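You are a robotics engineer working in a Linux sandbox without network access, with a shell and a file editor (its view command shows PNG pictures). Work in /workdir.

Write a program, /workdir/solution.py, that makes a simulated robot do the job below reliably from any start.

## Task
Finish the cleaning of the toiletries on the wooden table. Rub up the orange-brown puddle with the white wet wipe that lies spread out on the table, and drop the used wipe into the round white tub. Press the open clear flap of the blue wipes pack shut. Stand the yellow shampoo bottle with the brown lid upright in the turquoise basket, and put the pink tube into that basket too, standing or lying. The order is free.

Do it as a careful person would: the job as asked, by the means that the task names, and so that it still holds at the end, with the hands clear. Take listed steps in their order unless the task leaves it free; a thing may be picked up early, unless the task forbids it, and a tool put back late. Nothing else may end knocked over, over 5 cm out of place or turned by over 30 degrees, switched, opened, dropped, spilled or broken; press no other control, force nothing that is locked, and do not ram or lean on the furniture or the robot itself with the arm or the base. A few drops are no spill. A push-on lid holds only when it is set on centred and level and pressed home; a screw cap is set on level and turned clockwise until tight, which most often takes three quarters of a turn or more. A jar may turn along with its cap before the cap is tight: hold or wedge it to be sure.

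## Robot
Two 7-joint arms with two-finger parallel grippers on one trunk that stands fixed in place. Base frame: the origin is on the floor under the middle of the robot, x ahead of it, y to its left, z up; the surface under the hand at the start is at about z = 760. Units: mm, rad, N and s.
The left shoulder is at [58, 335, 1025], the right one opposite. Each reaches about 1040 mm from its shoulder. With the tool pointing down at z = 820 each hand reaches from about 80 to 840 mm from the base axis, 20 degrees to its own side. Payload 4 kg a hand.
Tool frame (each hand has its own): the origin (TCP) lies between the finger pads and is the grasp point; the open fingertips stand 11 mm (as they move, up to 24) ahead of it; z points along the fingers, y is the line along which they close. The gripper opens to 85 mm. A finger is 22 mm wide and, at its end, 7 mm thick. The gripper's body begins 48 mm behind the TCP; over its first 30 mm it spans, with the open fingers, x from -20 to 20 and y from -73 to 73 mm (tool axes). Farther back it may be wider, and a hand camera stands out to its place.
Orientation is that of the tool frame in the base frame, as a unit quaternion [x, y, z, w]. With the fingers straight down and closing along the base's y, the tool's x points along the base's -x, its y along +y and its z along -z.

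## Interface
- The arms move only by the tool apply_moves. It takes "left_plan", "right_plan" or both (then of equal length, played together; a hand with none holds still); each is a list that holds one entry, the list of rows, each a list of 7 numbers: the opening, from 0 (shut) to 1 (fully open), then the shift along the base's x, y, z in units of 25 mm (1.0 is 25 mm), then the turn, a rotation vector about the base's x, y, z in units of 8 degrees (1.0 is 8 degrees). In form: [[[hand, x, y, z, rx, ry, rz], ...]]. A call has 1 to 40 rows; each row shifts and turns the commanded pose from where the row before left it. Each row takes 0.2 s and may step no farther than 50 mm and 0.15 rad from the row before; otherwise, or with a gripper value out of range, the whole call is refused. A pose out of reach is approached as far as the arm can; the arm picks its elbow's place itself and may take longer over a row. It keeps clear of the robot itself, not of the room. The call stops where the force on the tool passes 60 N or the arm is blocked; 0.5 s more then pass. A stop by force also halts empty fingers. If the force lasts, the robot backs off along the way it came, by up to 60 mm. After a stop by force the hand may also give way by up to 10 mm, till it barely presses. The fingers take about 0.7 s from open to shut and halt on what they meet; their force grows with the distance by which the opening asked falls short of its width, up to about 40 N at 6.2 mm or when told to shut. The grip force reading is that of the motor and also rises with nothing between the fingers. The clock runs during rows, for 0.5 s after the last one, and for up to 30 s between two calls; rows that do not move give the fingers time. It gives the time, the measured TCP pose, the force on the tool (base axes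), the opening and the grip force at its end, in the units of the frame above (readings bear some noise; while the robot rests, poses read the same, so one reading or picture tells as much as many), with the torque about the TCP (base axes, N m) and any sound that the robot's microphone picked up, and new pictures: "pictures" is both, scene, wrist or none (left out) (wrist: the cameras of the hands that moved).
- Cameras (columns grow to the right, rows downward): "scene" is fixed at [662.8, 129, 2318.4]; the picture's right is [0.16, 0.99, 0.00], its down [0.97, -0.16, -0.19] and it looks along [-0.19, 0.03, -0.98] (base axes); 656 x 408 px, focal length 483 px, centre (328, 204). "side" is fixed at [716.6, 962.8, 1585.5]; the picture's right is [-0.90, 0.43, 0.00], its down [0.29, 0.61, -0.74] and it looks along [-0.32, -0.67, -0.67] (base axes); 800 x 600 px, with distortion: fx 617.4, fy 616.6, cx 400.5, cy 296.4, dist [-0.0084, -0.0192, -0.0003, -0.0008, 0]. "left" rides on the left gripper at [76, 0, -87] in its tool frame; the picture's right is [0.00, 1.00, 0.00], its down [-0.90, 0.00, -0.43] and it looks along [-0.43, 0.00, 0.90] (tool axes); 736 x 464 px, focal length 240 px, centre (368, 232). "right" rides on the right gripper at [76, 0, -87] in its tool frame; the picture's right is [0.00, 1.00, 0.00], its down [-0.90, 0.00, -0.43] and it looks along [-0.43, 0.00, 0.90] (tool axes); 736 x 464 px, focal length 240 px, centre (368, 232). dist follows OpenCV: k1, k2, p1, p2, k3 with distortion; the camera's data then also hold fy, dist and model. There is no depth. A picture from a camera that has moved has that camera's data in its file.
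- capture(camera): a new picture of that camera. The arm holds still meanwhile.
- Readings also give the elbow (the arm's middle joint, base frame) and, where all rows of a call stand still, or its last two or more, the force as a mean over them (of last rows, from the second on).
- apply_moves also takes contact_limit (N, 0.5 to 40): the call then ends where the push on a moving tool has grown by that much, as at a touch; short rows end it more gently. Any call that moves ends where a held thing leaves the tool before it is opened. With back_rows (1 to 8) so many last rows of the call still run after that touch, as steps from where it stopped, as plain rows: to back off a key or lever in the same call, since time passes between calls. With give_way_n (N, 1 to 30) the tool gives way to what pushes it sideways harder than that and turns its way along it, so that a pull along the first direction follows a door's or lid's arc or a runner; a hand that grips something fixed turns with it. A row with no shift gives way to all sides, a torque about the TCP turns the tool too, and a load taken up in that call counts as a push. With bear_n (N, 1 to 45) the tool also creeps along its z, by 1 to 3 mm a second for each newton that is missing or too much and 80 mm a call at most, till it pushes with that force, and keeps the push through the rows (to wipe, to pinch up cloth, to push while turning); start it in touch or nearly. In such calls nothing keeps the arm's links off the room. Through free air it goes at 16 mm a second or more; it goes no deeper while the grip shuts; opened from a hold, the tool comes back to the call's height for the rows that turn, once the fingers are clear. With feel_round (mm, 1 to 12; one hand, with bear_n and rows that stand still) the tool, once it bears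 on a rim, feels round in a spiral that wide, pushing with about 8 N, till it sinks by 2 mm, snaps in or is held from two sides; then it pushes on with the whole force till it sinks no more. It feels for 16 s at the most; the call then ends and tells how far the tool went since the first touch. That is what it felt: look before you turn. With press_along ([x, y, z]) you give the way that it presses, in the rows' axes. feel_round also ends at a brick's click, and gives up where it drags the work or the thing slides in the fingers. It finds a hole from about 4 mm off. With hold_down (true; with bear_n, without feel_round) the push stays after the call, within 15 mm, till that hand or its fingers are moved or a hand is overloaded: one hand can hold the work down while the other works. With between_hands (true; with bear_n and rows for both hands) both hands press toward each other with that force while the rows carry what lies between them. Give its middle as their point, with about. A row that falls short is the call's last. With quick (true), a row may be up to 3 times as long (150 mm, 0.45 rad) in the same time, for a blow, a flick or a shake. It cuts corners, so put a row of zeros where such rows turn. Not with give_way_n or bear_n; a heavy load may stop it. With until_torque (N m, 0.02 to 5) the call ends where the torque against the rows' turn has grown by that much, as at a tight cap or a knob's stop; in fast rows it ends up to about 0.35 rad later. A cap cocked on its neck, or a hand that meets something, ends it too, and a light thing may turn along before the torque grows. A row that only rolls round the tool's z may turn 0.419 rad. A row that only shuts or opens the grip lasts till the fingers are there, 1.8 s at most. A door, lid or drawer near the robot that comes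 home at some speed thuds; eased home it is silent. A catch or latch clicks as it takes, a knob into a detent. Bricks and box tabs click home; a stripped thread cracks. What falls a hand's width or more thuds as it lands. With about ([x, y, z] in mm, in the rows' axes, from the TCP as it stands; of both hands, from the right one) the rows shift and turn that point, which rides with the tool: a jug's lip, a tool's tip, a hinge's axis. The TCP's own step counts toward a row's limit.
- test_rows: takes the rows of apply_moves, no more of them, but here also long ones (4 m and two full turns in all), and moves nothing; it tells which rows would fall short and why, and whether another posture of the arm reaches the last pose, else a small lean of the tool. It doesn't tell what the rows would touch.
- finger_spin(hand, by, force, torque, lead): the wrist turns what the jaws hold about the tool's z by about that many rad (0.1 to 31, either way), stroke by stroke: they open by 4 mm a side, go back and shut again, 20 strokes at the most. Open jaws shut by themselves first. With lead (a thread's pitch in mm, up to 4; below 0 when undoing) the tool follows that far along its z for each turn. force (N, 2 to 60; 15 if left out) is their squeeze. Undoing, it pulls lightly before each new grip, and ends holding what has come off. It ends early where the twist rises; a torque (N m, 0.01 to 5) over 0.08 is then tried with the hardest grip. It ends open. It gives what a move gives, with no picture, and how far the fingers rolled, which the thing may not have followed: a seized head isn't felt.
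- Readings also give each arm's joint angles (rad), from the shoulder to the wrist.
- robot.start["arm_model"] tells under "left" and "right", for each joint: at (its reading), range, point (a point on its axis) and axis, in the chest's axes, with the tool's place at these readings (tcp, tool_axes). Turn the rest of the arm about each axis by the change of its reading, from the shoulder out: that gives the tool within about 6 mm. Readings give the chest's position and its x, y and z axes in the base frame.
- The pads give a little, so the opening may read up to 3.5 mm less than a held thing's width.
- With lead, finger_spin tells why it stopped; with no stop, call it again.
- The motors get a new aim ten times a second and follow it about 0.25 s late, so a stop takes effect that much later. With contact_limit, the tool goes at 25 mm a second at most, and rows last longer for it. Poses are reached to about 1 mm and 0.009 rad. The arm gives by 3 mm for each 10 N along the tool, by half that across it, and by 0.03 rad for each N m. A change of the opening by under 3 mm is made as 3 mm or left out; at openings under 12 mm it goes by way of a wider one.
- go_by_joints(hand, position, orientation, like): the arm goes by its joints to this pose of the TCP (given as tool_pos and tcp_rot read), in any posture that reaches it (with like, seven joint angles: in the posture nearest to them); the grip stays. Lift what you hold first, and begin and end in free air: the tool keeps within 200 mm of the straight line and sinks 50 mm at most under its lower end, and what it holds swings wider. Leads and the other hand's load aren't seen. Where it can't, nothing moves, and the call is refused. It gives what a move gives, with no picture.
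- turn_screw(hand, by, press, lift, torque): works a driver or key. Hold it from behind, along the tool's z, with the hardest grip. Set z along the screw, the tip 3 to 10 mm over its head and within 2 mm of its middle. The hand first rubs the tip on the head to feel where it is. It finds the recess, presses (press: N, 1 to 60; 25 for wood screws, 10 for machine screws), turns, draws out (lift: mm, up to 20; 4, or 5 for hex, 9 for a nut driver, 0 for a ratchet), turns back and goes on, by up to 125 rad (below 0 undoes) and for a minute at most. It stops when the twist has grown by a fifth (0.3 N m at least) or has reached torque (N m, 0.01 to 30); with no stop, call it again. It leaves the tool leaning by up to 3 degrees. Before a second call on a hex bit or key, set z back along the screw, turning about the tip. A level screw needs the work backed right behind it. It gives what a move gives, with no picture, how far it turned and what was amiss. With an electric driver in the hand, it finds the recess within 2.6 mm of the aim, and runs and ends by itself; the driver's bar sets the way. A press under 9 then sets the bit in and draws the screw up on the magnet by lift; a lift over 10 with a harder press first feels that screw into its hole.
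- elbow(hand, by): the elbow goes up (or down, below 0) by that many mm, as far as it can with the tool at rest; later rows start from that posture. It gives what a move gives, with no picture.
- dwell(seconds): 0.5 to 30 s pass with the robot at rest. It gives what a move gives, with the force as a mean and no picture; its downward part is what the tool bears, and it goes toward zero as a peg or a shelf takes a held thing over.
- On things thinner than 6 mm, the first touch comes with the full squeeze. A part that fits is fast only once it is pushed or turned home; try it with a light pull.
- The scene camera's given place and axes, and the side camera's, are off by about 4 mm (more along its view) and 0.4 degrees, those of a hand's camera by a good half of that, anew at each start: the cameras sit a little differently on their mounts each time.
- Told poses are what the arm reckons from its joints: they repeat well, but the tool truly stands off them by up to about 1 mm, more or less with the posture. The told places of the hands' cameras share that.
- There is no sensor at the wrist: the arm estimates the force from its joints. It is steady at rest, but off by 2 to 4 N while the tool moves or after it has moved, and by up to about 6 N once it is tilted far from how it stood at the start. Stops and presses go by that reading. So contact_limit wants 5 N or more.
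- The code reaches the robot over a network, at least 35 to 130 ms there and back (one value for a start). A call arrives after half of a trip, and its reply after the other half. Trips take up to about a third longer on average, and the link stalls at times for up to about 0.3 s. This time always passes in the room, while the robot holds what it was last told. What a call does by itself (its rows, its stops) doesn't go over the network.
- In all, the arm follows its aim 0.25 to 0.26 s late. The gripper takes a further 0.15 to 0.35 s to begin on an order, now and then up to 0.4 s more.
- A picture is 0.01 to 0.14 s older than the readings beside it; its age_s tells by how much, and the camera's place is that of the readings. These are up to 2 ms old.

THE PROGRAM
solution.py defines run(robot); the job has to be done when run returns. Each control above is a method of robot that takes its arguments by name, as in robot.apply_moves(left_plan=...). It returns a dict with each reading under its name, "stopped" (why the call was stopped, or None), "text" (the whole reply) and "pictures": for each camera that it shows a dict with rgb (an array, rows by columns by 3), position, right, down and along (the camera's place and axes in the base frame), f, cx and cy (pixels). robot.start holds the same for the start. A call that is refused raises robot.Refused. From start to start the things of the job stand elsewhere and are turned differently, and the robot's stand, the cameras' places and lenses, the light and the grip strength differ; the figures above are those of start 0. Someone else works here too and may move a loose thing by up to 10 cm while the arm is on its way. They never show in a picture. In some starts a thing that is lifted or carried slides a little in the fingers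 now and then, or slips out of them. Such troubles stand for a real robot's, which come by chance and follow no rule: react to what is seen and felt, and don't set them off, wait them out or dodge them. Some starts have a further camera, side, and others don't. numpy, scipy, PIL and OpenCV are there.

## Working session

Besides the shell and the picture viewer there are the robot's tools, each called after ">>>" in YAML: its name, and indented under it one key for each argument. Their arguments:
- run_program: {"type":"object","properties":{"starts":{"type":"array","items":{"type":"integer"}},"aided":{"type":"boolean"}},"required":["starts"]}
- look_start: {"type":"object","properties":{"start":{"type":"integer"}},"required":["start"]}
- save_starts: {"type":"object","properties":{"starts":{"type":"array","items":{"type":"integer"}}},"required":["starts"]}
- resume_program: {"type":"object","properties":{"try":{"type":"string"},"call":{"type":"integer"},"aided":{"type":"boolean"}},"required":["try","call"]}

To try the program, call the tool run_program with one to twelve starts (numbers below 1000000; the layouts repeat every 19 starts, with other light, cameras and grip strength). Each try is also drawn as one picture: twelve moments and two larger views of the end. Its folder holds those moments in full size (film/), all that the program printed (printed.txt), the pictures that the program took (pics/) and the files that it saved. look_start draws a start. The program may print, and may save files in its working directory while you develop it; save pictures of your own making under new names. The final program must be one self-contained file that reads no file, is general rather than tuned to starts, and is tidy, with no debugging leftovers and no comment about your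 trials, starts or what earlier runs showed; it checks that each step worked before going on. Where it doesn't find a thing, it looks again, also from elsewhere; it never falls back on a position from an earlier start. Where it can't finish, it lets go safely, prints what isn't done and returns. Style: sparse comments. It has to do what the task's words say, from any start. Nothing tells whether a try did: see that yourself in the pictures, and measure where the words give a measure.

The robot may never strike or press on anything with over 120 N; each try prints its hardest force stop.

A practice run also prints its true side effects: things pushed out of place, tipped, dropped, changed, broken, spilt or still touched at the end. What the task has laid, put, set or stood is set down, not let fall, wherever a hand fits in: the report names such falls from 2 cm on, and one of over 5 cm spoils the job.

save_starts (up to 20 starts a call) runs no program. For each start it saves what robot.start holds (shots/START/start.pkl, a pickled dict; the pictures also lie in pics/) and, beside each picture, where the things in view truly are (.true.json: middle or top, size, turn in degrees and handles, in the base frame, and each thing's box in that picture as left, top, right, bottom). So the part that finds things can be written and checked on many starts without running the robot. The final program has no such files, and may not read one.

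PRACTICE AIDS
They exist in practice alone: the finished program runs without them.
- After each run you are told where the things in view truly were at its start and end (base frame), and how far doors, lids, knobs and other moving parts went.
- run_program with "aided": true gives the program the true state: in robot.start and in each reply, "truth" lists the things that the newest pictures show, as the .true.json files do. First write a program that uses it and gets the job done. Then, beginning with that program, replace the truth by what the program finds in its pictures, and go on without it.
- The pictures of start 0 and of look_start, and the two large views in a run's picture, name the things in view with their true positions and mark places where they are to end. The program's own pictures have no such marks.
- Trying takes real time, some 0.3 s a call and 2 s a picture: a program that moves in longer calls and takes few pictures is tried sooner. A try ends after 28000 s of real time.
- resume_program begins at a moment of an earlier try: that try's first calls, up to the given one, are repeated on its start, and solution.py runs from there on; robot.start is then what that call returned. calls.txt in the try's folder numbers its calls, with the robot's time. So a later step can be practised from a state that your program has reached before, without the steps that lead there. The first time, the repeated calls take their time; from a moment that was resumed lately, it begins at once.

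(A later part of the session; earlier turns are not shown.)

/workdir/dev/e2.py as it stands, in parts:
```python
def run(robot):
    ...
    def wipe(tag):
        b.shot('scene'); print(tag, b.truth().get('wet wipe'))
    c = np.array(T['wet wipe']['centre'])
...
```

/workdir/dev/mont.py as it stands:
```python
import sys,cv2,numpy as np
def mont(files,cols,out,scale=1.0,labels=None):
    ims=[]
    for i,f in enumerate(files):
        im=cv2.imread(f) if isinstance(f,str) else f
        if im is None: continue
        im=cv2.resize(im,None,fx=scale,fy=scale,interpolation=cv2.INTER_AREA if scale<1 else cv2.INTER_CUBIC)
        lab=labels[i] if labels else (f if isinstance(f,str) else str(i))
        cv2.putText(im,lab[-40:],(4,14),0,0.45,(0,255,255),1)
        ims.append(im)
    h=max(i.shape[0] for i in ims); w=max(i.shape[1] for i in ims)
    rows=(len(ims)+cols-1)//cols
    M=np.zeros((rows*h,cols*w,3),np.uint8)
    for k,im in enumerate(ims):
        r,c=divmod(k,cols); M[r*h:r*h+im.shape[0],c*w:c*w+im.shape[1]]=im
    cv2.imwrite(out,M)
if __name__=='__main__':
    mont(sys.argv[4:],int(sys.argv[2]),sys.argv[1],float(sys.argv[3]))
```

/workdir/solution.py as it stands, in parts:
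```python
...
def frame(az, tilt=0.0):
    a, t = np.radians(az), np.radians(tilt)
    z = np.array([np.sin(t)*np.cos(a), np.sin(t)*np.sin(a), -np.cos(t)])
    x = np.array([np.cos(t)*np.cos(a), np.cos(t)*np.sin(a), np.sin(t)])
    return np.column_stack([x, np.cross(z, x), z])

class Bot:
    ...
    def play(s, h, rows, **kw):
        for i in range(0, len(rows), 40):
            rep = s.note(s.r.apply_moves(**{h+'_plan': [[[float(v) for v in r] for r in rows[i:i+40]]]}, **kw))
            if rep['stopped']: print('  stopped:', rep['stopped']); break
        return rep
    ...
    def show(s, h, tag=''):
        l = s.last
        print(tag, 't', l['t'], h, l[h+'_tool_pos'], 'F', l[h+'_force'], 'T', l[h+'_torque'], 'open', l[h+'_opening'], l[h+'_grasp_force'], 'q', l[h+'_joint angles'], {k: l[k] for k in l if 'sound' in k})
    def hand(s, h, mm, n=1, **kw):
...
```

```bash
cd /workdir/runs/005_start0; cut -c1-260 printed.txt | sed "s/'name': 'wipes pack flap', //; s/'moves.*'now'/now/"; ls pics | grep png | tr '\n' ' '
```

```text
turn t 5.4 right [559.0, -128.3, 999.1] F [0.4, -0.1, 1.4] T [-0.16, 0.05, 0.03] open 85.1 0.1 q [0.56, 0.59, 0.328, 1.213, -0.182, 1.368, -0.25] {}
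turn t 9.3 left [559.8, 100.7, 1030.5] F [0.3, 1.0, 3.1] T [0.62, 0.0, 0.3] open 85.1 0.1 q [-0.562, 0.885, -0.73, 1.606, -0.904, 1.082, 2.164] {}
turn t 12.6 right [560.6, -130.3, 999.7] F [1.8, 2.4, 0.8] T [-0.48, 0.28, -0.04] open 85.1 0.0 q [0.742, 0.641, 0.696, 1.218, -0.398, 1.419, -1.656] {}
hand 55 t 14.2 right [560.7, -130.2, 999.7] F [1.7, 2.6, 0.8] T [-0.5, 0.27, -0.04] open 55.2 0.0 q [0.74, 0.641, 0.696, 1.218, -0.4, 1.419, -1.655] {}
hand 0 t 15.8 right [560.7, -130.2, 999.7] F [1.7, 2.6, 0.8] T [-0.5, 0.28, -0.04] open 0.0 31.3 q [0.74, 0.641, 0.696, 1.218, -0.4, 1.419, -1.655] {}
turn t 19.9 left [448.9, 301.0, 1099.8] F [-0.4, 0.4, 0.2] T [0.03, -0.21, 0.07] open 85.1 0.0 q [-0.024, 0.187, -0.117, 1.48, 0.019, 1.473, -0.098] {}
move [ 442. -291.  981.] t 23.4 right [441.4, -290.8, 981.0] F [1.3, 0.9, 3.2] T [-0.34, 0.09, 0.05] open 0.0 31.6 q [0.379, 0.246, 0.358, 1.806, -0.105, 1.103, 0.187] {}
move [ 442. -291.  856.] t 25.2 right [442.1, -292.1, 856.2] F [1.3, 2.7, 0.0] T [-0.55, 0.23, 0.1] open 0.0 32.0 q [0.353, 0.454, 0.344, 2.0, -0.22, 0.726, 0.291] {}
move [ 434. -242.  856.] t 27.4 right [434.1, -241.1, 856.6] F [-0.5, 1.4, -0.6] T [-0.23, -0.08, 0.0] open 0.0 31.8 q [0.48, 0.452, 0.333, 2.0, -0.211, 0.724, 0.15] {}
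{'centre': [431.0, -229.0, 826.0], 'handles': [[431.0, -227.0, 862.0]], now: 85.8, 'shut_open': [0.0, 176.0]} [427.0, -204.0, 778.0]
move [ 430. -222.  856.] t 28.7 right [430.0, -222.4, 856.1] F [1.0, 2.3, 0.3] T [-0.46, 0.13, 0.09] open 0.0 32.1 q [0.522, 0.447, 0.326, 2.007, -0.216, 0.71, 0.106] {}
{'centre': [430.0, -219.0, 823.0], 'handles': [[427.0, -203.0, 855.0]], now: 63.5, 'shut_open': [0.0, 176.0]} [427.0, -204.0, 778.0]
move [ 427. -202.  849.] t 30.1 right [426.8, -202.5, 847.9] F [3.2, 3.0, 1.3] T [-0.68, 0.58, 0.03] open 0.0 31.8 q [0.559, 0.473, 0.314, 1.998, -0.227, 0.703, 0.066] {}
{'centre': [428.0, -209.0, 815.0], 'handles': [[423.0, -181.0, 837.0]], now: 38.0, 'shut_open': [0.0, 176.0]} [427.0, -204.0, 778.0]
move [ 424. -188.  836.] t 31.5 right [424.8, -186.8, 836.3] F [3.1, 2.7, -0.9] T [-0.43, 0.51, 0.09] open 0.0 31.6 q [0.595, 0.504, 0.305, 1.995, -0.229, 0.677, 0.03] {}
{'centre': [427.0, -204.0, 805.0], 'handles': [[421.0, -170.0, 816.0]], now: 16.7, 'shut_open': [0.0, 176.0]} [427.0, -204.0, 778.0]
  stopped: stopped in row 6 (right hand): the force on the tool changed by as much as was asked; the commanded pose now lies on the row's line, as far along as the tool got
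move [ 424. -183.  813.] t 33.5 right [423.5, -184.6, 823.1] F [2.2, 1.9, 1.0] T [-0.37, 0.36, -0.04] open 0.0 32.3 q [0.592, 0.531, 0.293, 2.009, -0.244, 0.639, 0.03] {}
t: 33.5
left_tool_pos: [448.8, 300.7, 1099.5]
left_tcp_rot: [1.0, 0.001, 0.001, 0.001]
left_force: [-0.3, 0.7, 0.8]
left_torque: [-0.04, -0.08, 0.01]
left_opening: 85.1
left_grasp_force: 0.0
left_join ['heard: click']
{'centre': [427.0, -203.0, 797.0], 'handles': [[421.0, -168.0, 797.0]], now: -0.0, 'shut_open': [0.0, 176.0]}
bear t 35.3 right [424.0, -184.5, 821.1] F [-0.6, 1.6, 9.1] T [-0.24, 0.16, -0.01] open 0.0 29.4 q [0.586, 0.536, 0.288, 2.011, -0.25, 0.63, 0.035] {}
['stopped', 'text', 't', 'chest position', 'chest axes', 'truth', 'pictures'] []
{'centre': [427.0, -203.0, 797.0], 'handles': [[421.0, -168.0, 797.0]], now: -0.0, 'shut_open': [0.0, 176.0]}
bear t 37.1 right [424.1, -184.5, 820.9] F [-3.3, 0.5, 20.1] T [-0.28, 0.22, -0.01] open 0.0 30.1 q [0.585, 0.536, 0.288, 2.011, -0.25, 0.628, 0.035] {}
['stopped', 'text', 't', 'chest position', 'chest axes', 'truth', 'pictures'] []
{'centre': [427.0, -203.0, 797.0], 'handles': [[421.0, -168.0, 797.0]], now: -0.0, 'shut_open': [0.0, 176.0]}
bear t 39.0 right [424.1, -184.6, 820.8] F [-6.4, -1.0, 34.0] T [-0.31, 0.32, -0.01] open 0.0 29.5 q [0.581, 0.536, 0.286, 2.012, -0.25, 0.625, 0.037] {}
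['stopped', 'text', 't', 'chest position', 'chest axes', 'truth', 'pictures'] []
{'centre': [427.0, -203.0, 797.0], 'handles': [[421.0, -168.0, 797.0]], now: -0.0, 'shut_open': [0.0, 176.0]}
move [ 424. -183.  941.] t 40.5 right [423.5, -183.6, 927.3] F [1.8, 2.3, 0.1] T [-0.56, 0.38, -0.04] open 0.0 32.2 q [0.641, 0.337, 0.342, 1.88, -0.138, 0.944, -0.07] {}
hand 85 t 42.2 right [422.7, -183.4, 926.6] F [1.9, 2.4, 1.0] T [-0.44, 0.4, -0.01] open 85.1 0.0 q [0.646, 0.34, 0.342, 1.878, -0.131, 0.948, -0.075] {}
{'centre': [427.0, -203.0, 797.0], 'handles': [[421.0, -168.0, 797.0]], now: -0.0, 'shut_open': [0.0, 176.0]}
000_left.png 000_right.png 000_scene.png 000_side.png 004_left.png 007_left.png 009_left.png 011_left.png 017_right.png 019_right.png 021_right.png 023_right.png 026_right.png 028_right.png 031_right.png 033_right.png 035_right.png 039_right.png 
```

```bash
cd /workdir/runs/005_start0/pics; python3 - <<'E'
import sys,glob,cv2
sys.path.insert(0,'/workdir/dev')
from mont import mont
import numpy as np
L=['004_left.png','007_left.png','009_left.png','011_left.png']
g=lambda im:(255*(im/255.)**0.6).astype(np.uint8)
ims=[g(cv2.imread(f))[0:300,218:518] for f in L]+[cv2.imread(f)[100:400,218:518] for f in ('017_right.png','039_right.png')]
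mont(ims,3,'/workdir/dev/m1.png',2)
E
```

```text
(no output)
```

View /workdir/dev/m1.png

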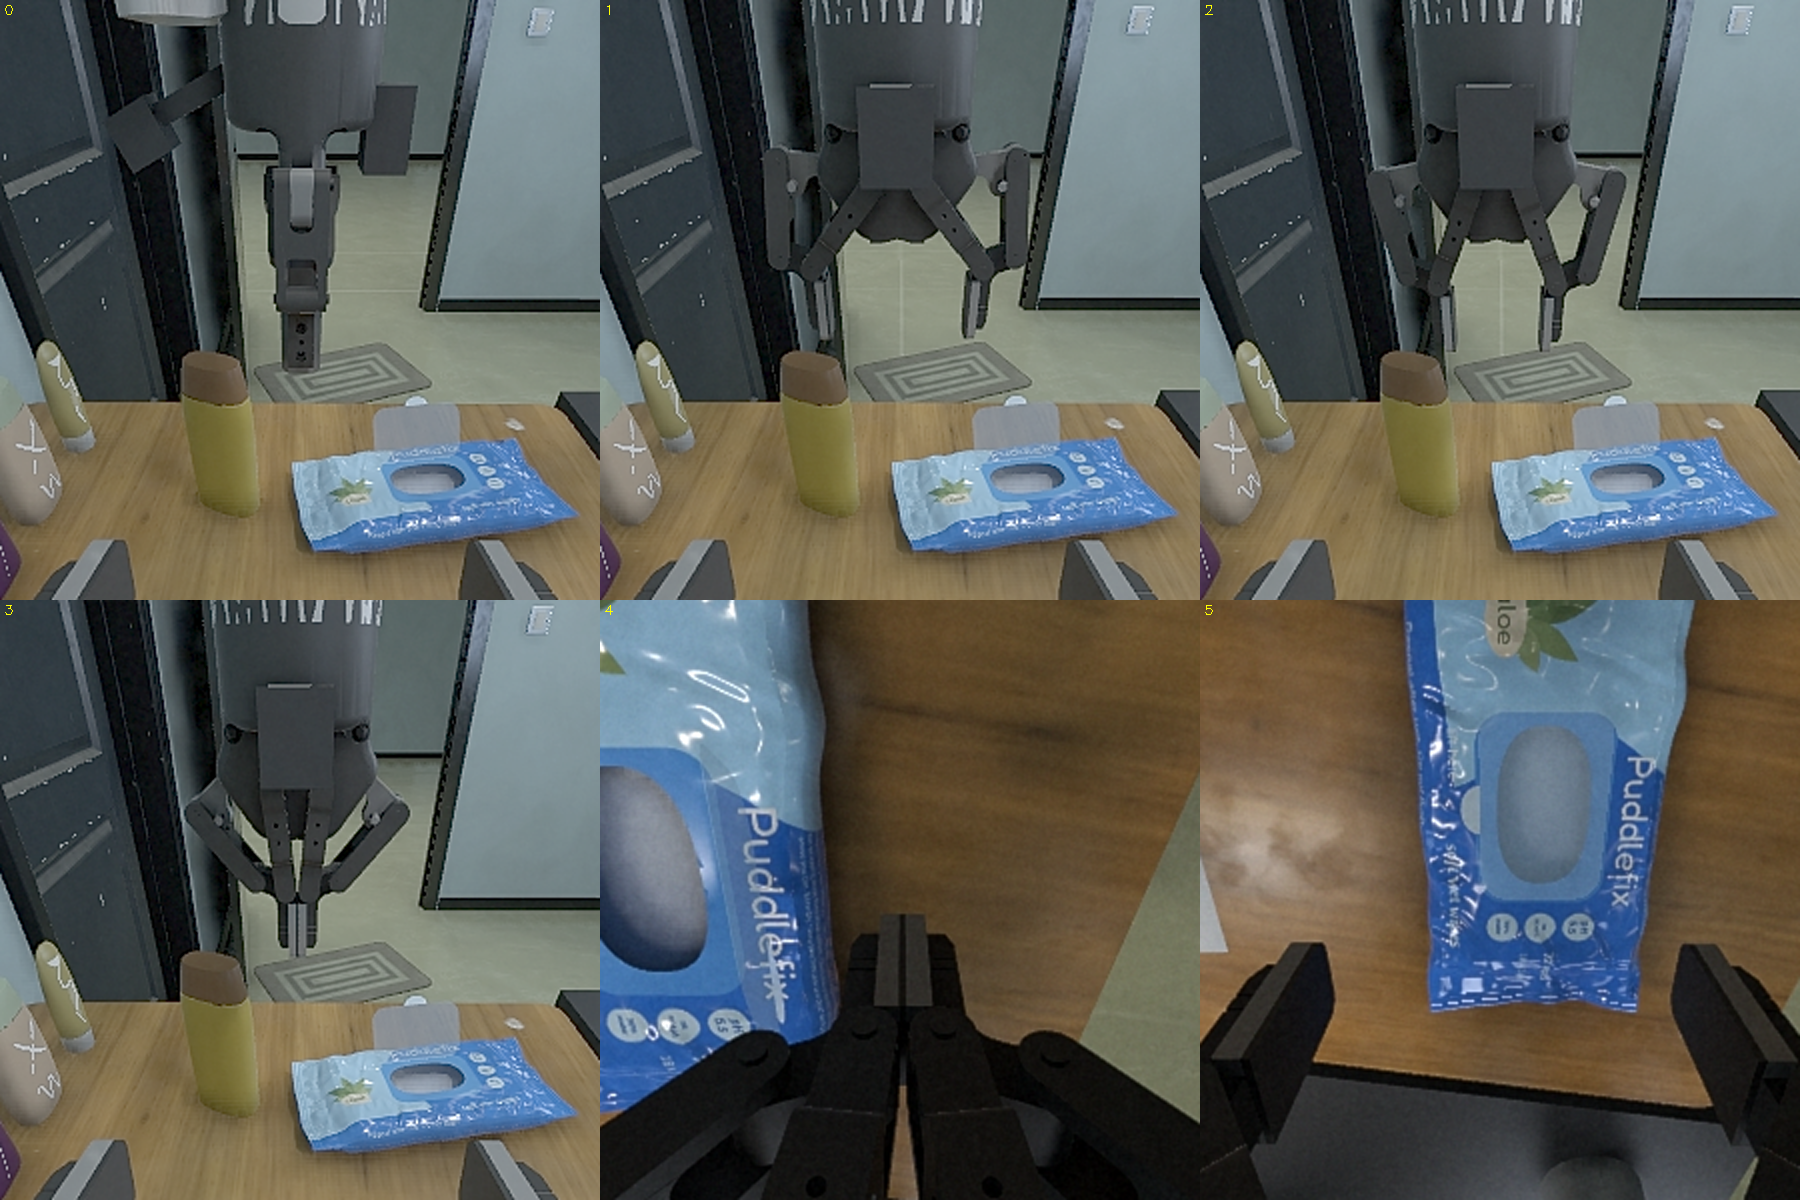

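```bash
cd /workdir; cat > dev/util.py <<'E'
import numpy as np, cv2, pickle, json
def proj(p, X):
    d = np.asarray(X,float) - p['position']
    z = d@p['along']; x = d@p['right']/z; y = d@p['down']/z
    if p.get('dist') is not None:
        k1,k2,p1,p2,k3 = p['dist']; r2=x*x+y*y; k=1+r2*(k1+r2*(k2+r2*k3))
        x,y = x*k+2*p1*x*y+p2*(r2+2*x*x), y*k+p1*(r2+2*y*y)+2*p2*x*y
    return np.stack([p['cx']+p['f']*x, p['cy']+p.get('fy',p['f'])*y],-1)
def rect(p, O, U, V, ur, vr, s=3, grid=10, gamma=1.0):
    u = np.arange(ur[0],ur[1],1/s); v = np.arange(vr[1],vr[0],-1/s)
    X = np.asarray(O)+u[None,:,None]*np.asarray(U)+v[:,None,None]*np.asarray(V)
    m = proj(p,X).astype(np.float32)
    im = cv2.remap(p['rgb'][:,:,::-1].copy(), m[...,0], m[...,1], cv2.INTER_CUBIC)
    im = (255*(im/255.)**gamma).astype(np.uint8)
    if grid:
        for a in range(int(np.ceil(ur[0]/grid))*grid, ur[1], grid):
            for b in range(int(np.ceil(vr[0]/grid))*grid, vr[1], grid):
                c=(int((a-ur[0])*s), int((vr[1]-b)*s))
                cv2.circle(im,c,1,(0,0,255) if (a%50==0 or b%50==0) else (0,255,0),-1)
    return im
E
python3 - <<'E'
import sys; sys.path.insert(0,'dev')
from util import *; from mont import mont
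P=pickle.load(open('runs/005_start0/pics.pkl','rb'))
ims=[rect(P[0][1],[559,-128.3,999.1],[1,0,0],[0,0,1],(-100,110),(-40,200),2.3,gamma=.6)]
for k in (1,2,3): ims.append(rect(P[k][1],[560.6,-130.3,999.7],[1,0,0],[0,0,1],(-100,110),(-40,200),2.3,gamma=.6))
Q=pickle.load(open('runs/002_start0/pics.pkl','rb'))
a=np.radians(-82); ims.append(rect(Q[3][1],[854,272,760],[np.cos(a),np.sin(a),0],[0,0,1],(-40,130),(-10,200),2.6,gamma=.6))
a=np.radians(-23); ims.append(rect(Q[-1][1],[636,-201,760],[np.cos(a),np.sin(a),0],[0,0,1],(-60,60),(-10,200),2.6,gamma=.6))
a=np.radians(10); 
ims.append(rect(P[-1][1],[427,-204,797],[np.sin(a),-np.cos(a),0],[np.cos(a),np.sin(a),0],(-90,90),(-150,150),1.8,gamma=.8))
ims.append(rect(Q[9][1],[427,-204,797],[np.sin(a),-np.cos(a),0],[np.cos(a),np.sin(a),0],(-90,90),(-150,150),1.8,gamma=.8))
mont(ims,4,'dev/m1.png',1)
E
```

```text
(no output)
```

View /workdir/dev/m1.png

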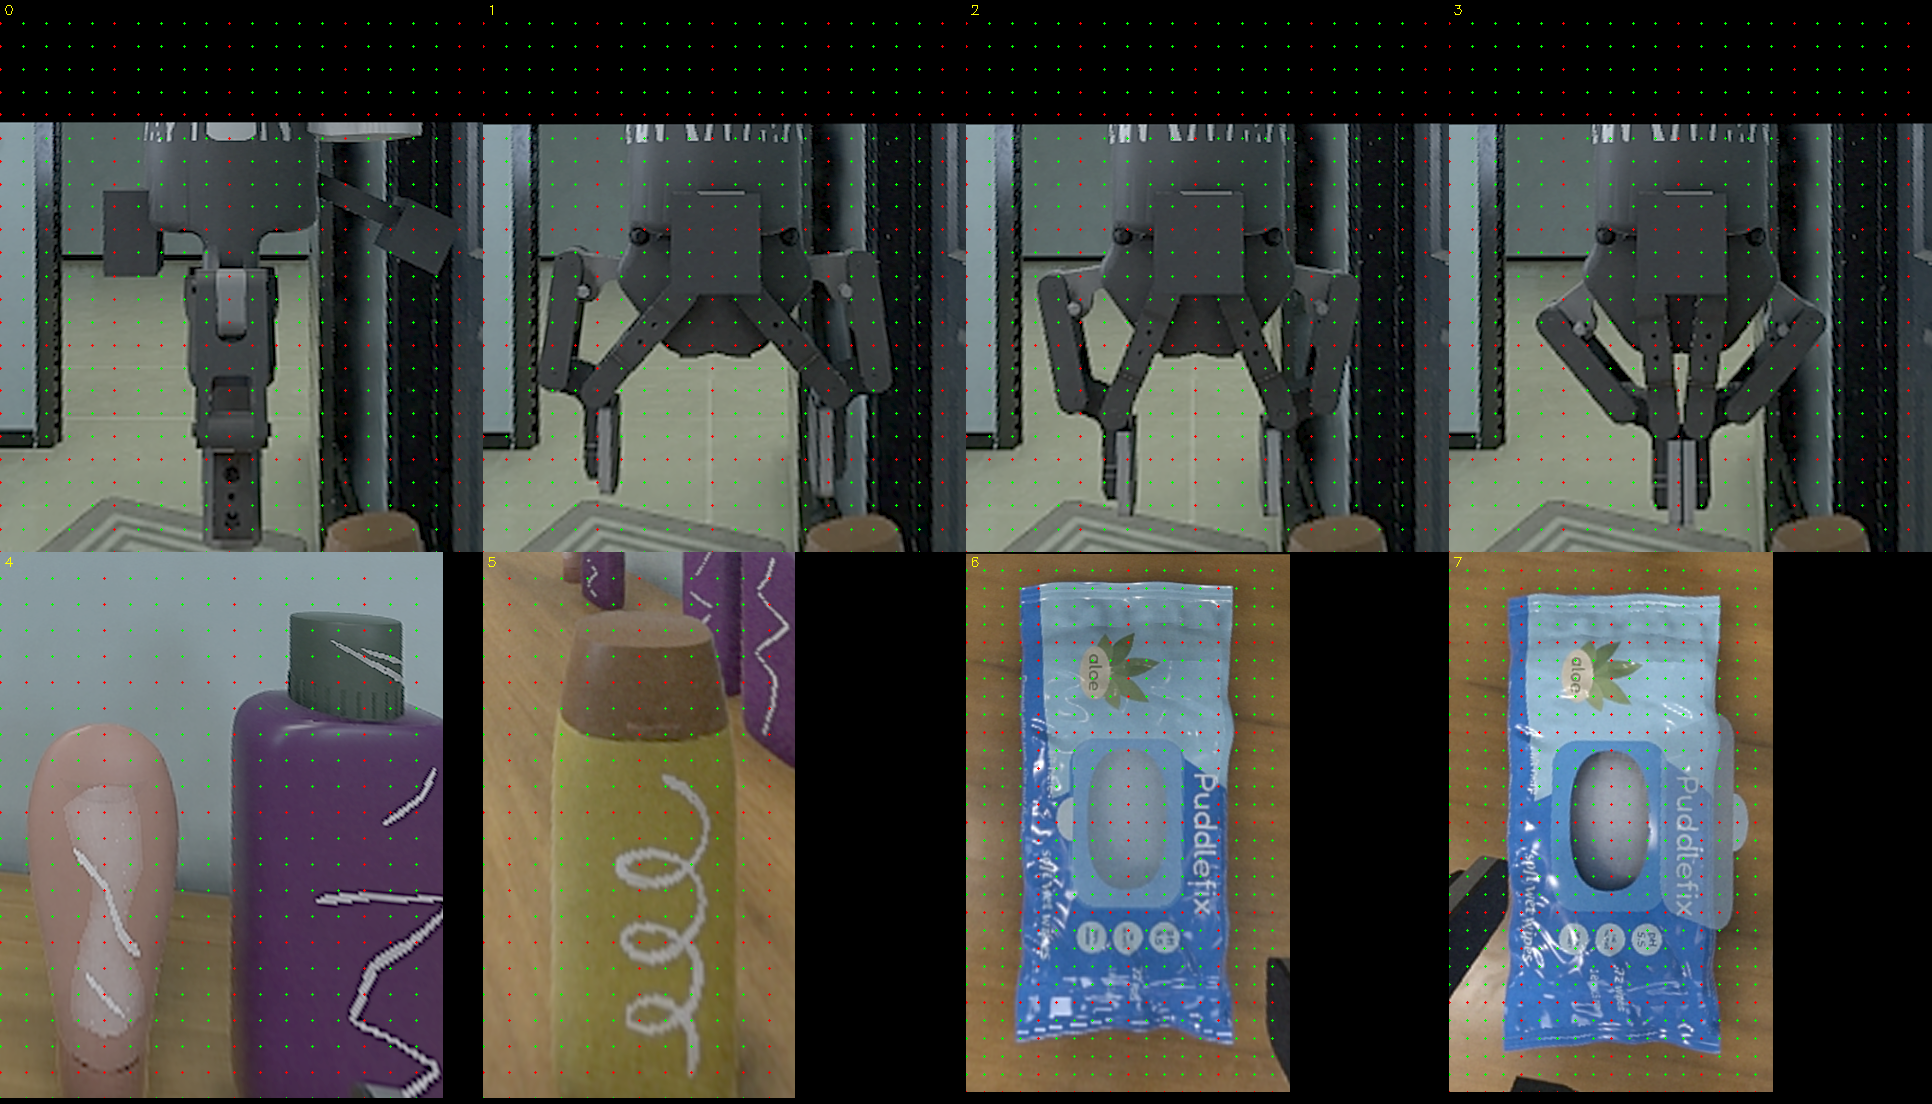

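```bash
mkdir -p /workdir/src; cd /workdir; cat > src/a_head.py <<'E'
"""Tidy the toiletries: tube and shampoo into the basket, flap shut, puddle wiped, wipe binned."""
from dataclasses import dataclass

import cv2
import numpy as np
from scipy import ndimage, optimize
from scipy.spatial import ConvexHull, cKDTree
from scipy.spatial.transform import Rotation

TABLE = 760.0
UP = np.array([0.0, 0.0, 1.0])
SIDE = {"left": 1, "right": -1}
FULL_OPENING = 85.0
WRIST_LENGTH, FOREARM, UPPER_ARM = 309.5, 314.4, 420.8


# ---------------------------------------------------------------- geometry

def spin(axis, degrees):
    return Rotation.from_rotvec(np.radians(degrees) * np.asarray(axis, float)).as_matrix()


def heading(vector):
    return np.degrees(np.arctan2(vector[1], vector[0]))


def wrap(degrees):
    return (degrees + 180) % 360 - 180


def unit(vector):
    return vector / np.linalg.norm(vector)


@dataclass
class Pose:
    p: np.ndarray
    R: np.ndarray

    def __matmul__(self, other):
        return Pose(self.p + self.R @ other.p, self.R @ other.R)

    def inverse(self):
        return Pose(-self.R.T @ self.p, self.R.T)

    def apply(self, points):
        return np.asarray(points, float) @ self.R.T + self.p

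    def shifted(self, by):
        return Pose(self.p + by, self.R)

    def backed(self, distance):
        return self.shifted(-distance * self.R[:, 2])

    def at_height(self, z):
        return self.shifted((z - self.p[2]) * UP)


def standing(x, y, yaw, z=TABLE):
    return Pose(np.array([x, y, z], float), spin(UP, yaw))


def tool_pose(point, azimuth, tilt=0.0):
    """Fingers down, camera toward the azimuth, fingertips leaning that way by the tilt."""
    lean = spin([0, -1, 0], tilt) @ np.diag([1.0, -1.0, -1.0])
    return Pose(np.array(point, float), spin(UP, azimuth) @ lean)


def split_turn(R):
    """A tool orientation as an azimuth and the lean (rotation vector) that is left over."""
    turn = R @ np.diag([1.0, -1.0, -1.0])
    quat = Rotation.from_matrix(turn).as_quat()
    azimuth = np.degrees(2 * np.arctan2(quat[2], quat[3]))
    return azimuth, Rotation.from_matrix(spin(UP, -azimuth) @ turn).as_rotvec()


def join_turn(azimuth, lean):
    return spin(UP, azimuth) @ Rotation.from_rotvec(lean).as_matrix() @ np.diag([1.0, -1.0, -1.0])


class Shape:
    """A body lofted through rounded sections (height, half width, half depth), foot at the origin."""

    def __init__(self, sections, squareness):
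        self.sections = np.array(sections, float)
        self.squareness = squareness
        self.height = self.sections[-1, 0]
        self.outline = np.vstack([self.ring(z, 28) for z in self.sections[:, 0]])
        self.hull = self.outline[ConvexHull(self.outline).vertices]
        self.middle = np.array([0, 0, self.height / 2])
        count = int(1.6 * self.sections[:, 1:].sum(1).max())
        self.skin = np.vstack([self.ring(z, count) for z in np.linspace(0, self.height, int(self.height / 4))])

    def half_size(self, z):
        return np.array([np.interp(z, self.sections[:, 0], self.sections[:, k]) for k in (1, 2)])

    def ring(self, z, count):
        angle = np.linspace(0, 2 * np.pi, count, endpoint=False)
        ray = np.column_stack([np.cos(angle), np.sin(angle)])
        ray /= np.linalg.norm(ray, self.squareness, axis=1, keepdims=True)
        return np.column_stack([ray * self.half_size(z), np.full(count, z)])


SHAPES = {
    "bottle": Shape([(0, 25, 13), (5, 28, 15.5), (60, 32.5, 17.5), (110, 34.5, 18), (130, 33, 17), (168, 26, 13.5)], 2.5),
    "tube": Shape([(0, 16.5, 16.5), (22, 17.5, 17.5), (70, 26.5, 15), (103, 29, 10.5), (123, 23, 6), (135, 7, 2)], 2.0),
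    "basket": Shape([(0, 107, 68), (70, 122, 83), (72, 131, 92), (80, 131, 92)], 9.0),
    "tub": Shape([(0, 50, 50), (105, 65.5, 65.5)], 2.0),
    "pack": Shape([(0, 120, 52), (18, 136, 63), (36, 85, 48)], 9.0),
}
BASKET_FLOOR = 4.0
BASKET_INSIDE = Shape([(0, 103, 64), (80, 120, 81)], 9.0)


def tip_length(opening):
    """How far the fingertips stand ahead of the TCP."""
    return np.sqrt(57.15 ** 2 - (opening / 2 - 4.9) ** 2) - 32.6


def hand_spheres(opening):
    """The gripper, its camera and the wrist as rows of x, y, z, radius in the tool frame."""
    tip, half = tip_length(opening), opening / 2
    knuckle, elbow = np.array([half + 20, tip - 50]), np.array([57, -60 - 0.26 * opening])
    finger = [(x, half + 4, tip - 4, 4) for x in (-7, 0, 7)]
    finger += [(x, half + 6.5, tip - back, 6.5) for x in (-5, 5) for back in (12, 21, 30, 38)]
    finger += [(x, half + 8, tip - 46, 9) for x in (-9, 9)]
    finger += [(x, half / 2 + 8, tip - 66, 9) for x in (-10, 10)]
    finger += [(x, *(knuckle + k * (elbow - knuckle)), 10) for x in (-6, 6) for k in (0, 0.33, 0.67, 1)]
    finger += [(0, 6, -67, 20), (0, 22, -82, 22), (62, 24, -160, 24), (-42, 6, -92, 17)]
    finger = np.array(finger, float)
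    body = [(80, 0, -96, 21), (55, 0, -115, 14), (62, 0, -160, 24), (0, 0, -125, 44)]
    body += [(0, 0, -back, 48) for back in range(160, 320, 30)]
    return np.vstack([finger, finger * [1, -1, 1, 1], body])


class Room:
    """Clearance from a cloud of surface points and from the table top."""
    FAR = 40.0

    def __init__(self, clouds):
        self.tree = cKDTree(np.vstack(clouds))

    def gap(self, poses, spheres, floor=None):
        points = np.vstack([pose.apply(spheres[:, :3]) for pose in poses])
        radii = np.tile(spheres[:, 3], len(poses))
        distance = self.tree.query(points, distance_upper_bound=self.FAR + radii.max())[0]
        if floor is not None:
            distance = np.minimum(distance, points[:, 2] - floor)
        return min(self.FAR, (distance - radii).min())


def as_spheres(points):
    return np.column_stack([points, np.zeros(len(points))])


def line(start, end, spacing=12.0):
    count = 1 + int(np.ceil(np.linalg.norm(end.p - start.p) / spacing))
    return [start.shifted(k * (end.p - start.p)) for k in np.linspace(0, 1, count)]

E
cat > src/c_arm.py <<'E'

# ---------------------------------------------------------------- the arms

class Trouble(Exception):
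    """A step did not go as planned; it is tried again after a new look."""


class Arm:
    def __init__(self, robot, state, name):
        self.robot, self.state, self.name = robot, state, name
        self.side = SIDE[name]
        self.shoulder = np.add(state["chest position"], state["arm_model"][name]["point"][1])
        self.asked = FULL_OPENING

    def reading(self, what):
        return self.state[f"{self.name}_{what}"]

    @property
    def pose(self):
        return Pose(np.array(self.reading("tool_pos"), float), Rotation.from_quat(self.reading("tcp_rot")).as_matrix())

    def azimuth(self, pose, roll=0.0):
        """The tool's azimuth, unwrapped so that the last joint stays within its range."""
        centre = heading(pose.backed(WRIST_LENGTH).p - self.shoulder) + roll
        return centre + wrap(split_turn(pose.R)[0] - centre)

    def strain(self, pose):
        """Zero for an easy pose, one and more where the arm cannot be counted on to reach it."""
        reach = pose.backed(WRIST_LENGTH).p - self.shoulder
        span = np.linalg.norm(reach)
        if not 270 < span < UPPER_ARM + FOREARM - 8:
            return 9.0
        along = reach / span
        dip = np.arccos((span ** 2 + FOREARM ** 2 - UPPER_ARM ** 2) / (2 * span * FOREARM))
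        forearm = np.cos(dip) * along - np.sin(dip) * unit(UP - along[2] * along)
        bend = np.arccos(forearm @ pose.R[:, 2])
        roll = abs(self.azimuth(pose) - heading(reach))
        return max(0.0, (span - 670) / 55, (330 - span) / 60, (0.5 - bend) / 0.35, (bend - 1.6) / 0.4, (roll - 100) / 55)

    def path(self, goals, step=40.0, turn=0.13, start=None):
        """Poses, one per row, through the goals."""
        if start is None:
            here = self.pose
            azimuth = self.azimuth(here, -self.side * np.degrees(self.reading("joint angles")[6]))
        else:
            here, azimuth = start, self.azimuth(start)
        poses = [here]
        for goal in goals:
            lean, goal_lean, goal_azimuth = split_turn(here.R)[1], split_turn(goal.R)[1], self.azimuth(goal)
            angle = np.hypot(np.radians(goal_azimuth - azimuth), np.linalg.norm(goal_lean - lean))
            count = max(1, int(np.ceil(max(np.linalg.norm(goal.p - here.p) / step, angle / turn))))
            for k in np.linspace(0, 1, count + 1)[1:]:
                R = join_turn(azimuth + k * (goal_azimuth - azimuth), lean + k * (goal_lean - lean))
                poses.append(Pose(here.p + k * (goal.p - here.p), R))
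            here, azimuth = goal, goal_azimuth
        return poses

    def rows(self, poses):
        rows = []
        for a, b in zip(poses, poses[1:]):
            turn = np.degrees(Rotation.from_matrix(b.R @ a.R.T).as_rotvec())
            rows.append([self.asked / FULL_OPENING, *((b.p - a.p) / 25).tolist(), *(turn / 8).tolist()])
        return rows

    def still(self, count):
        return [[self.asked / FULL_OPENING] + [0.0] * 6 for _ in range(count)]

    def play(self, rows, **options):
        for first in range(0, len(rows), 40):
            reply = self.robot.apply_moves(**{f"{self.name}_plan": [rows[first:first + 40]]}, **options)
            self.state.update(reply)
            if reply["stopped"]:
                break
        return reply

    def move(self, *goals, step=40.0, turn=0.13, **options):
        """Go through the goals; returns why the move was stopped, if it was."""
        return self.play(self.rows(self.path(goals, step, turn)), **options)["stopped"]

    def go(self, *goals, step=40.0, turn=0.13, within=3.0):
        """A move through free air that has to arrive."""
        for _ in range(3):
            stopped = self.move(*goals, step=step, turn=turn)
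            if stopped:
                raise Trouble(f"the {self.name} arm was stopped: {stopped}")
            goals = goals[-1:]
            off = goals[0].inverse() @ self.pose
            if np.linalg.norm(off.p) < within and Rotation.from_matrix(off.R).magnitude() < 0.01 * within:
                return
        raise Trouble(f"the {self.name} arm did not reach its goal")

    def grip(self, opening):
        self.asked = float(np.clip(opening, 0, FULL_OPENING))
        self.play(self.still(1))

E
cat > src/d_plan.py <<'E'

# ---------------------------------------------------------------- planning

GRIP_HEIGHTS = {"bottle": (122, 110, 95), "tube": (95, 80, 65)}
HOVER = 75.0


@dataclass
class Grasp:
    arm: Arm
    tool: Pose  # in the frame of the thing
    width: float
    opening: float
    cost: float


def crowding(gap, wanted, least):
    return np.inf if gap < least else (max(0.0, wanted - gap) / (wanted - least)) ** 2


def find_grasps(arms, name, pose, room):
    """Clear and reachable grasps of a thing, best first."""
    shape = SHAPES[name]
    itself = Room([pose.apply(shape.skin)])
    found = []
    for rank, height in enumerate(GRIP_HEIGHTS[name]):
        for axis, sign, roll in ((a, s, r) for a in (0, 1) for s in (1, -1) for r in np.arange(-180, 180, 7.5)):
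            closing = sign * np.eye(3)[axis]
            ahead = spin(closing, roll) @ -UP
            local = Pose(height * UP, np.column_stack([np.cross(closing, ahead), closing, ahead]))
            tool = pose @ local
            if tool.R[2, 2] > -0.4 or abs(tool.R[2, 1]) > 0.6:
                continue
            tool = tool.at_height(max(tool.p[2], TABLE + 26))
            local = pose.inverse() @ tool
            width = 2 * shape.half_size(height)[axis]
            opening = min(FULL_OPENING, 2 * shape.sections[:, 1 + axis].max() + (16 if axis == 0 else 30))
            way_in = line(tool.backed(HOVER), tool)
            strains = [max(arm.strain(p) for p in (way_in[0], tool, tool.shifted(100 * UP))) for arm in arms]
            if min(strains) >= 1 or itself.gap(way_in, hand_spheres(opening)) < 3:
                continue
            cost = 3 * crowding(room.gap(way_in, hand_spheres(opening)), 22, 4)
            if room.gap([tool], hand_spheres(width), TABLE) < 0.5:
                continue
            cost += 0.15 * rank + (0.8 if axis == 0 else 0) + 0.5 * (1 + tool.R[2, 2]) + 3 * tool.R[2, 1] ** 2
            found += [Grasp(arm, local, width, opening, cost + strain ** 2)
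                      for arm, strain in zip(arms, strains) if strain < 1 and np.isfinite(cost)]
    return sorted(found, key=lambda grasp: grasp.cost)


def find_place(grasp, name, spots, room, yaw_now):
    """The best upright pose among the spots (position, cost) for a thing held in this grasp."""
    shape, arm = SHAPES[name], grasp.arm
    if grasp.tool.R[2, 2] > -0.25:
        return np.inf, None
    options = []
    for position, spot_cost in spots:
        for yaw in range(0, 360, 15):
            pose = Pose(position, spin(UP, yaw))
            tool = pose @ grasp.tool
            strain = max(arm.strain(p) for p in (tool, tool.backed(HOVER), tool.shifted(110 * UP)))
            if strain < 1:
                options.append((spot_cost + strain ** 2 + abs(wrap(yaw - yaw_now)) / 600, pose))
    best = np.inf, None
    body, hand = as_spheres(shape.outline), hand_spheres(min(grasp.opening, grasp.width + 20))
    for cost, pose in sorted(options, key=lambda option: option[0]):
        if cost >= best[0]:
            break
        tool = pose @ grasp.tool
        cost += 3 * crowding(room.gap(line(pose, pose.shifted(100 * UP), 25), body), 30, 9)
        if cost < best[0]:
            sweep = line(tool, tool.shifted(100 * UP), 20) + line(tool, tool.backed(HOVER), 20)
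            cost += 3 * crowding(room.gap(sweep, hand, TABLE - 10), 24, 6)
        if cost < best[0]:
            best = cost, pose
    return best


def plan_transfer(arms, name, pose, spots, room):
    """The cheapest pair of a grasp and a place."""
    best = np.inf, None, None
    for grasp in find_grasps(arms, name, pose, room):
        if grasp.cost >= best[0]:
            break
        cost, place = find_place(grasp, name, spots, room, heading(pose.R[:, 0]))
        if grasp.cost + cost < best[0]:
            best = grasp.cost + cost, grasp, place
    return best


def basket_spots(basket, name):
    """Places on the basket's floor; the tube keeps to an end to leave room for the bottle."""
    spots = []
    for x in (-72, -55, -30, 0, 30, 55, 72):
        for y in (-25, 0, 25):
            cost = abs(y) / 100 + ((72 - abs(x)) / 50 if name == "tube" else 0)
            spots.append((basket.apply([x, y, BASKET_FLOOR]), cost))
    return spots


def route(arm, goal, room, spheres, start=None, margin=22.0):
    """Waypoints to a goal: straight if that is clear, else over the top, as low as is clear."""
    here = start or arm.pose
    wanted = min(margin, room.gap([here, goal], spheres) - 1)
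    low = max(here.p[2], goal.p[2])
    choices = [[goal]] + [[here.at_height(z), goal.at_height(z), goal] for z in np.arange(low, low + 260, 15)]
    best = -np.inf, None
    for waypoints in choices:
        poses = arm.path(waypoints, 15, 0.08, start)
        gap = room.gap(poses, spheres)
        if len(waypoints) > 1:
            gap = min(gap, room.gap(arm.path(waypoints[1:2], 15, 0.08, waypoints[0]), spheres) - (margin - wanted))
        if gap >= wanted:
            return waypoints
        if gap > best[0]:
            best = gap, waypoints
    if best[0] < min(3.0, wanted):
        raise Trouble("no clear way for the hand")
    return best[1]

E
cat > dev/e4.py <<'E'
import time, pickle
class Spy:
    def __init__(s, robot):
        s.r = robot; s.start = robot.start; s.Refused = robot.Refused; s.T = {}; s.n=0; s.see(robot.start); s.pics=[]
    def see(s, rep):
        for t in rep.get('truth', []):
            n = t['name']
            if n not in ('wet wipe','waste tub','shampoo bottle','face wash tube','plastic basket','wipes pack'): continue
            o = s.T.get(n); s.T[n] = t
            if o and (np.linalg.norm(np.subtract(o['centre'], t['centre'])) > 1.5 or abs(o.get('yaw',0)-t.get('yaw',0))>1 or o.get('tilt')!=t.get('tilt')):
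                print('      TRUE', n, o['centre'], '->', t['centre'], t.get('yaw'), t.get('tilt'))
    def __getattr__(s, k):
        f = getattr(s.r, k)
        def g(**kw):
            rep = f(**kw); s.n+=1
            if k == 'apply_moves':
                h = 'left' if 'left_plan' in kw else 'right'
                print(f"   #{s.n} t={rep['t']} {h} n={len(kw[h+'_plan'][0])}", rep[h+'_tool_pos'], 'F', rep[h+'_force'], 'op', rep[h+'_opening'], 'q', np.round(rep[h+'_joint angles'],1).tolist(), rep['stopped'] or '', [l for l in rep['text'].split('\n') if 'heard' in l] or '')
            for c,p in rep.get('pictures',{}).items(): s.pics.append((c,p,rep.get('truth')))
            s.see(rep)
            return rep
        return g
NAMES = dict(bottle='shampoo bottle', tube='face wash tube', basket='plastic basket', tub='waste tub', pack='wipes pack')
def run(robot):
    robot = Spy(robot); state = dict(robot.start)
    arms = [Arm(robot, state, n) for n in ('left','right')]
    def true(n):
        t = robot.T[NAMES[n]]
        return standing(*t['centre'][:2], t['yaw'])
    tb = true('tube').p - [854,272,760]
    clutter = [Pose(np.array([x,y,760])+tb, spin(UP,90)).apply(Shape([(0,a,b),(h-30,a,b),(h-29,16,16),(h,16,16)],4).skin) for x,y,a,b,h in ((852,188,34,20,179),(854,-9,28,19,175),(840,-97,30,19,187),(838,-198,37,20,150),(833,-304,21,17,136))]
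    def room(but):
        c = list(clutter)+[true(n).apply(SHAPES[n].skin) for n in NAMES if n != but]+[true('basket').apply(BASKET_INSIDE.skin)]
        return Room(c)
    def park(arm, rm):
        arm.go(*route(arm, tool_pose([400, 400*arm.side, 1080], -25*arm.side, 25), rm, hand_spheres(85)), within=10)
    for a in arms: park(a, room(''))
    robot.capture(camera='scene')
    for name in ('tube','bottle'):
      for attempt in range(3):
        try:
            if robot.T[NAMES[name]]['tilt'] not in (0,180,1,179): print('FALLEN', robot.T[NAMES[name]]); break
            t0=time.time(); pose = true(name)
            cost, g, place = plan_transfer(arms, name, pose, basket_spots(true('basket'), name), room(name))
            if g is None: print('NO PLAN', name); break
            arm = g.arm; tool = pose @ g.tool
            print('PLAN', name, arm.name, 'cost %.2f %.2f'%(cost,g.cost), 'h', g.tool.p[2], 'w', g.width, 'tilt %.0f'%np.degrees(np.arccos(-tool.R[2,2])), 'az %.0f'%split_turn(tool.R)[0], 'place', (true('basket').inverse()@place).p.round(), 'az %.0f'%split_turn((place@g.tool).R)[0], 'dt %.1f'%(time.time()-t0))
            arm.asked = g.opening
            arm.go(*route(arm, tool.backed(HOVER), room(''), hand_spheres(g.opening)))
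            robot.capture(camera=arm.name)
            if np.linalg.norm(true(name).p-pose.p)>5: print('MOVED'); continue
            arm.go(tool, step=20)
            arm.grip(0)
            held = np.vstack([hand_spheres(g.width), as_spheres(g.tool.inverse().apply(SHAPES[name].outline))])
            arm.go(tool.shifted(30*UP), step=15)
            robot.capture(camera=arm.name)
            for _ in range(3):
                bk = true('basket')
                cost, place = find_place(g, name, basket_spots(bk, name), room(name), heading((arm.pose@g.tool.inverse()).R[:,0]))
                down = place @ g.tool
                arm.go(*route(arm, down.shifted(100*UP), room(name), held), step=30)
                robot.capture(camera=arm.name); robot.capture(camera='scene')
                if np.linalg.norm(true('basket').p-bk.p)<5: break
            arm.go(down.shifted(25*UP), step=25)
            arm.move(down.shifted(-10*UP), step=3, contact_limit=5)
            arm.grip(min(g.opening, g.width+20))
            arm.move(arm.pose.backed(HOVER), step=20)
            robot.capture(camera=arm.name)
            arm.asked=85
            park(arm, room(''))
            break
        except Trouble as e:
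            print('TROUBLE', e); robot.capture(camera=arm.name); robot.capture(camera='scene')
            arm.grip(g.opening); arm.move(arm.pose.backed(HOVER), step=20); park(arm, room('')); robot.capture(camera=arm.name)
    robot.capture(camera='scene')
    pickle.dump(robot.pics, open('pics.pkl','wb'))
E
cat src/a_head.py src/c_arm.py src/d_plan.py dev/e4.py > solution.py; python3 -c "import solution"
```

```text
(no output)
```

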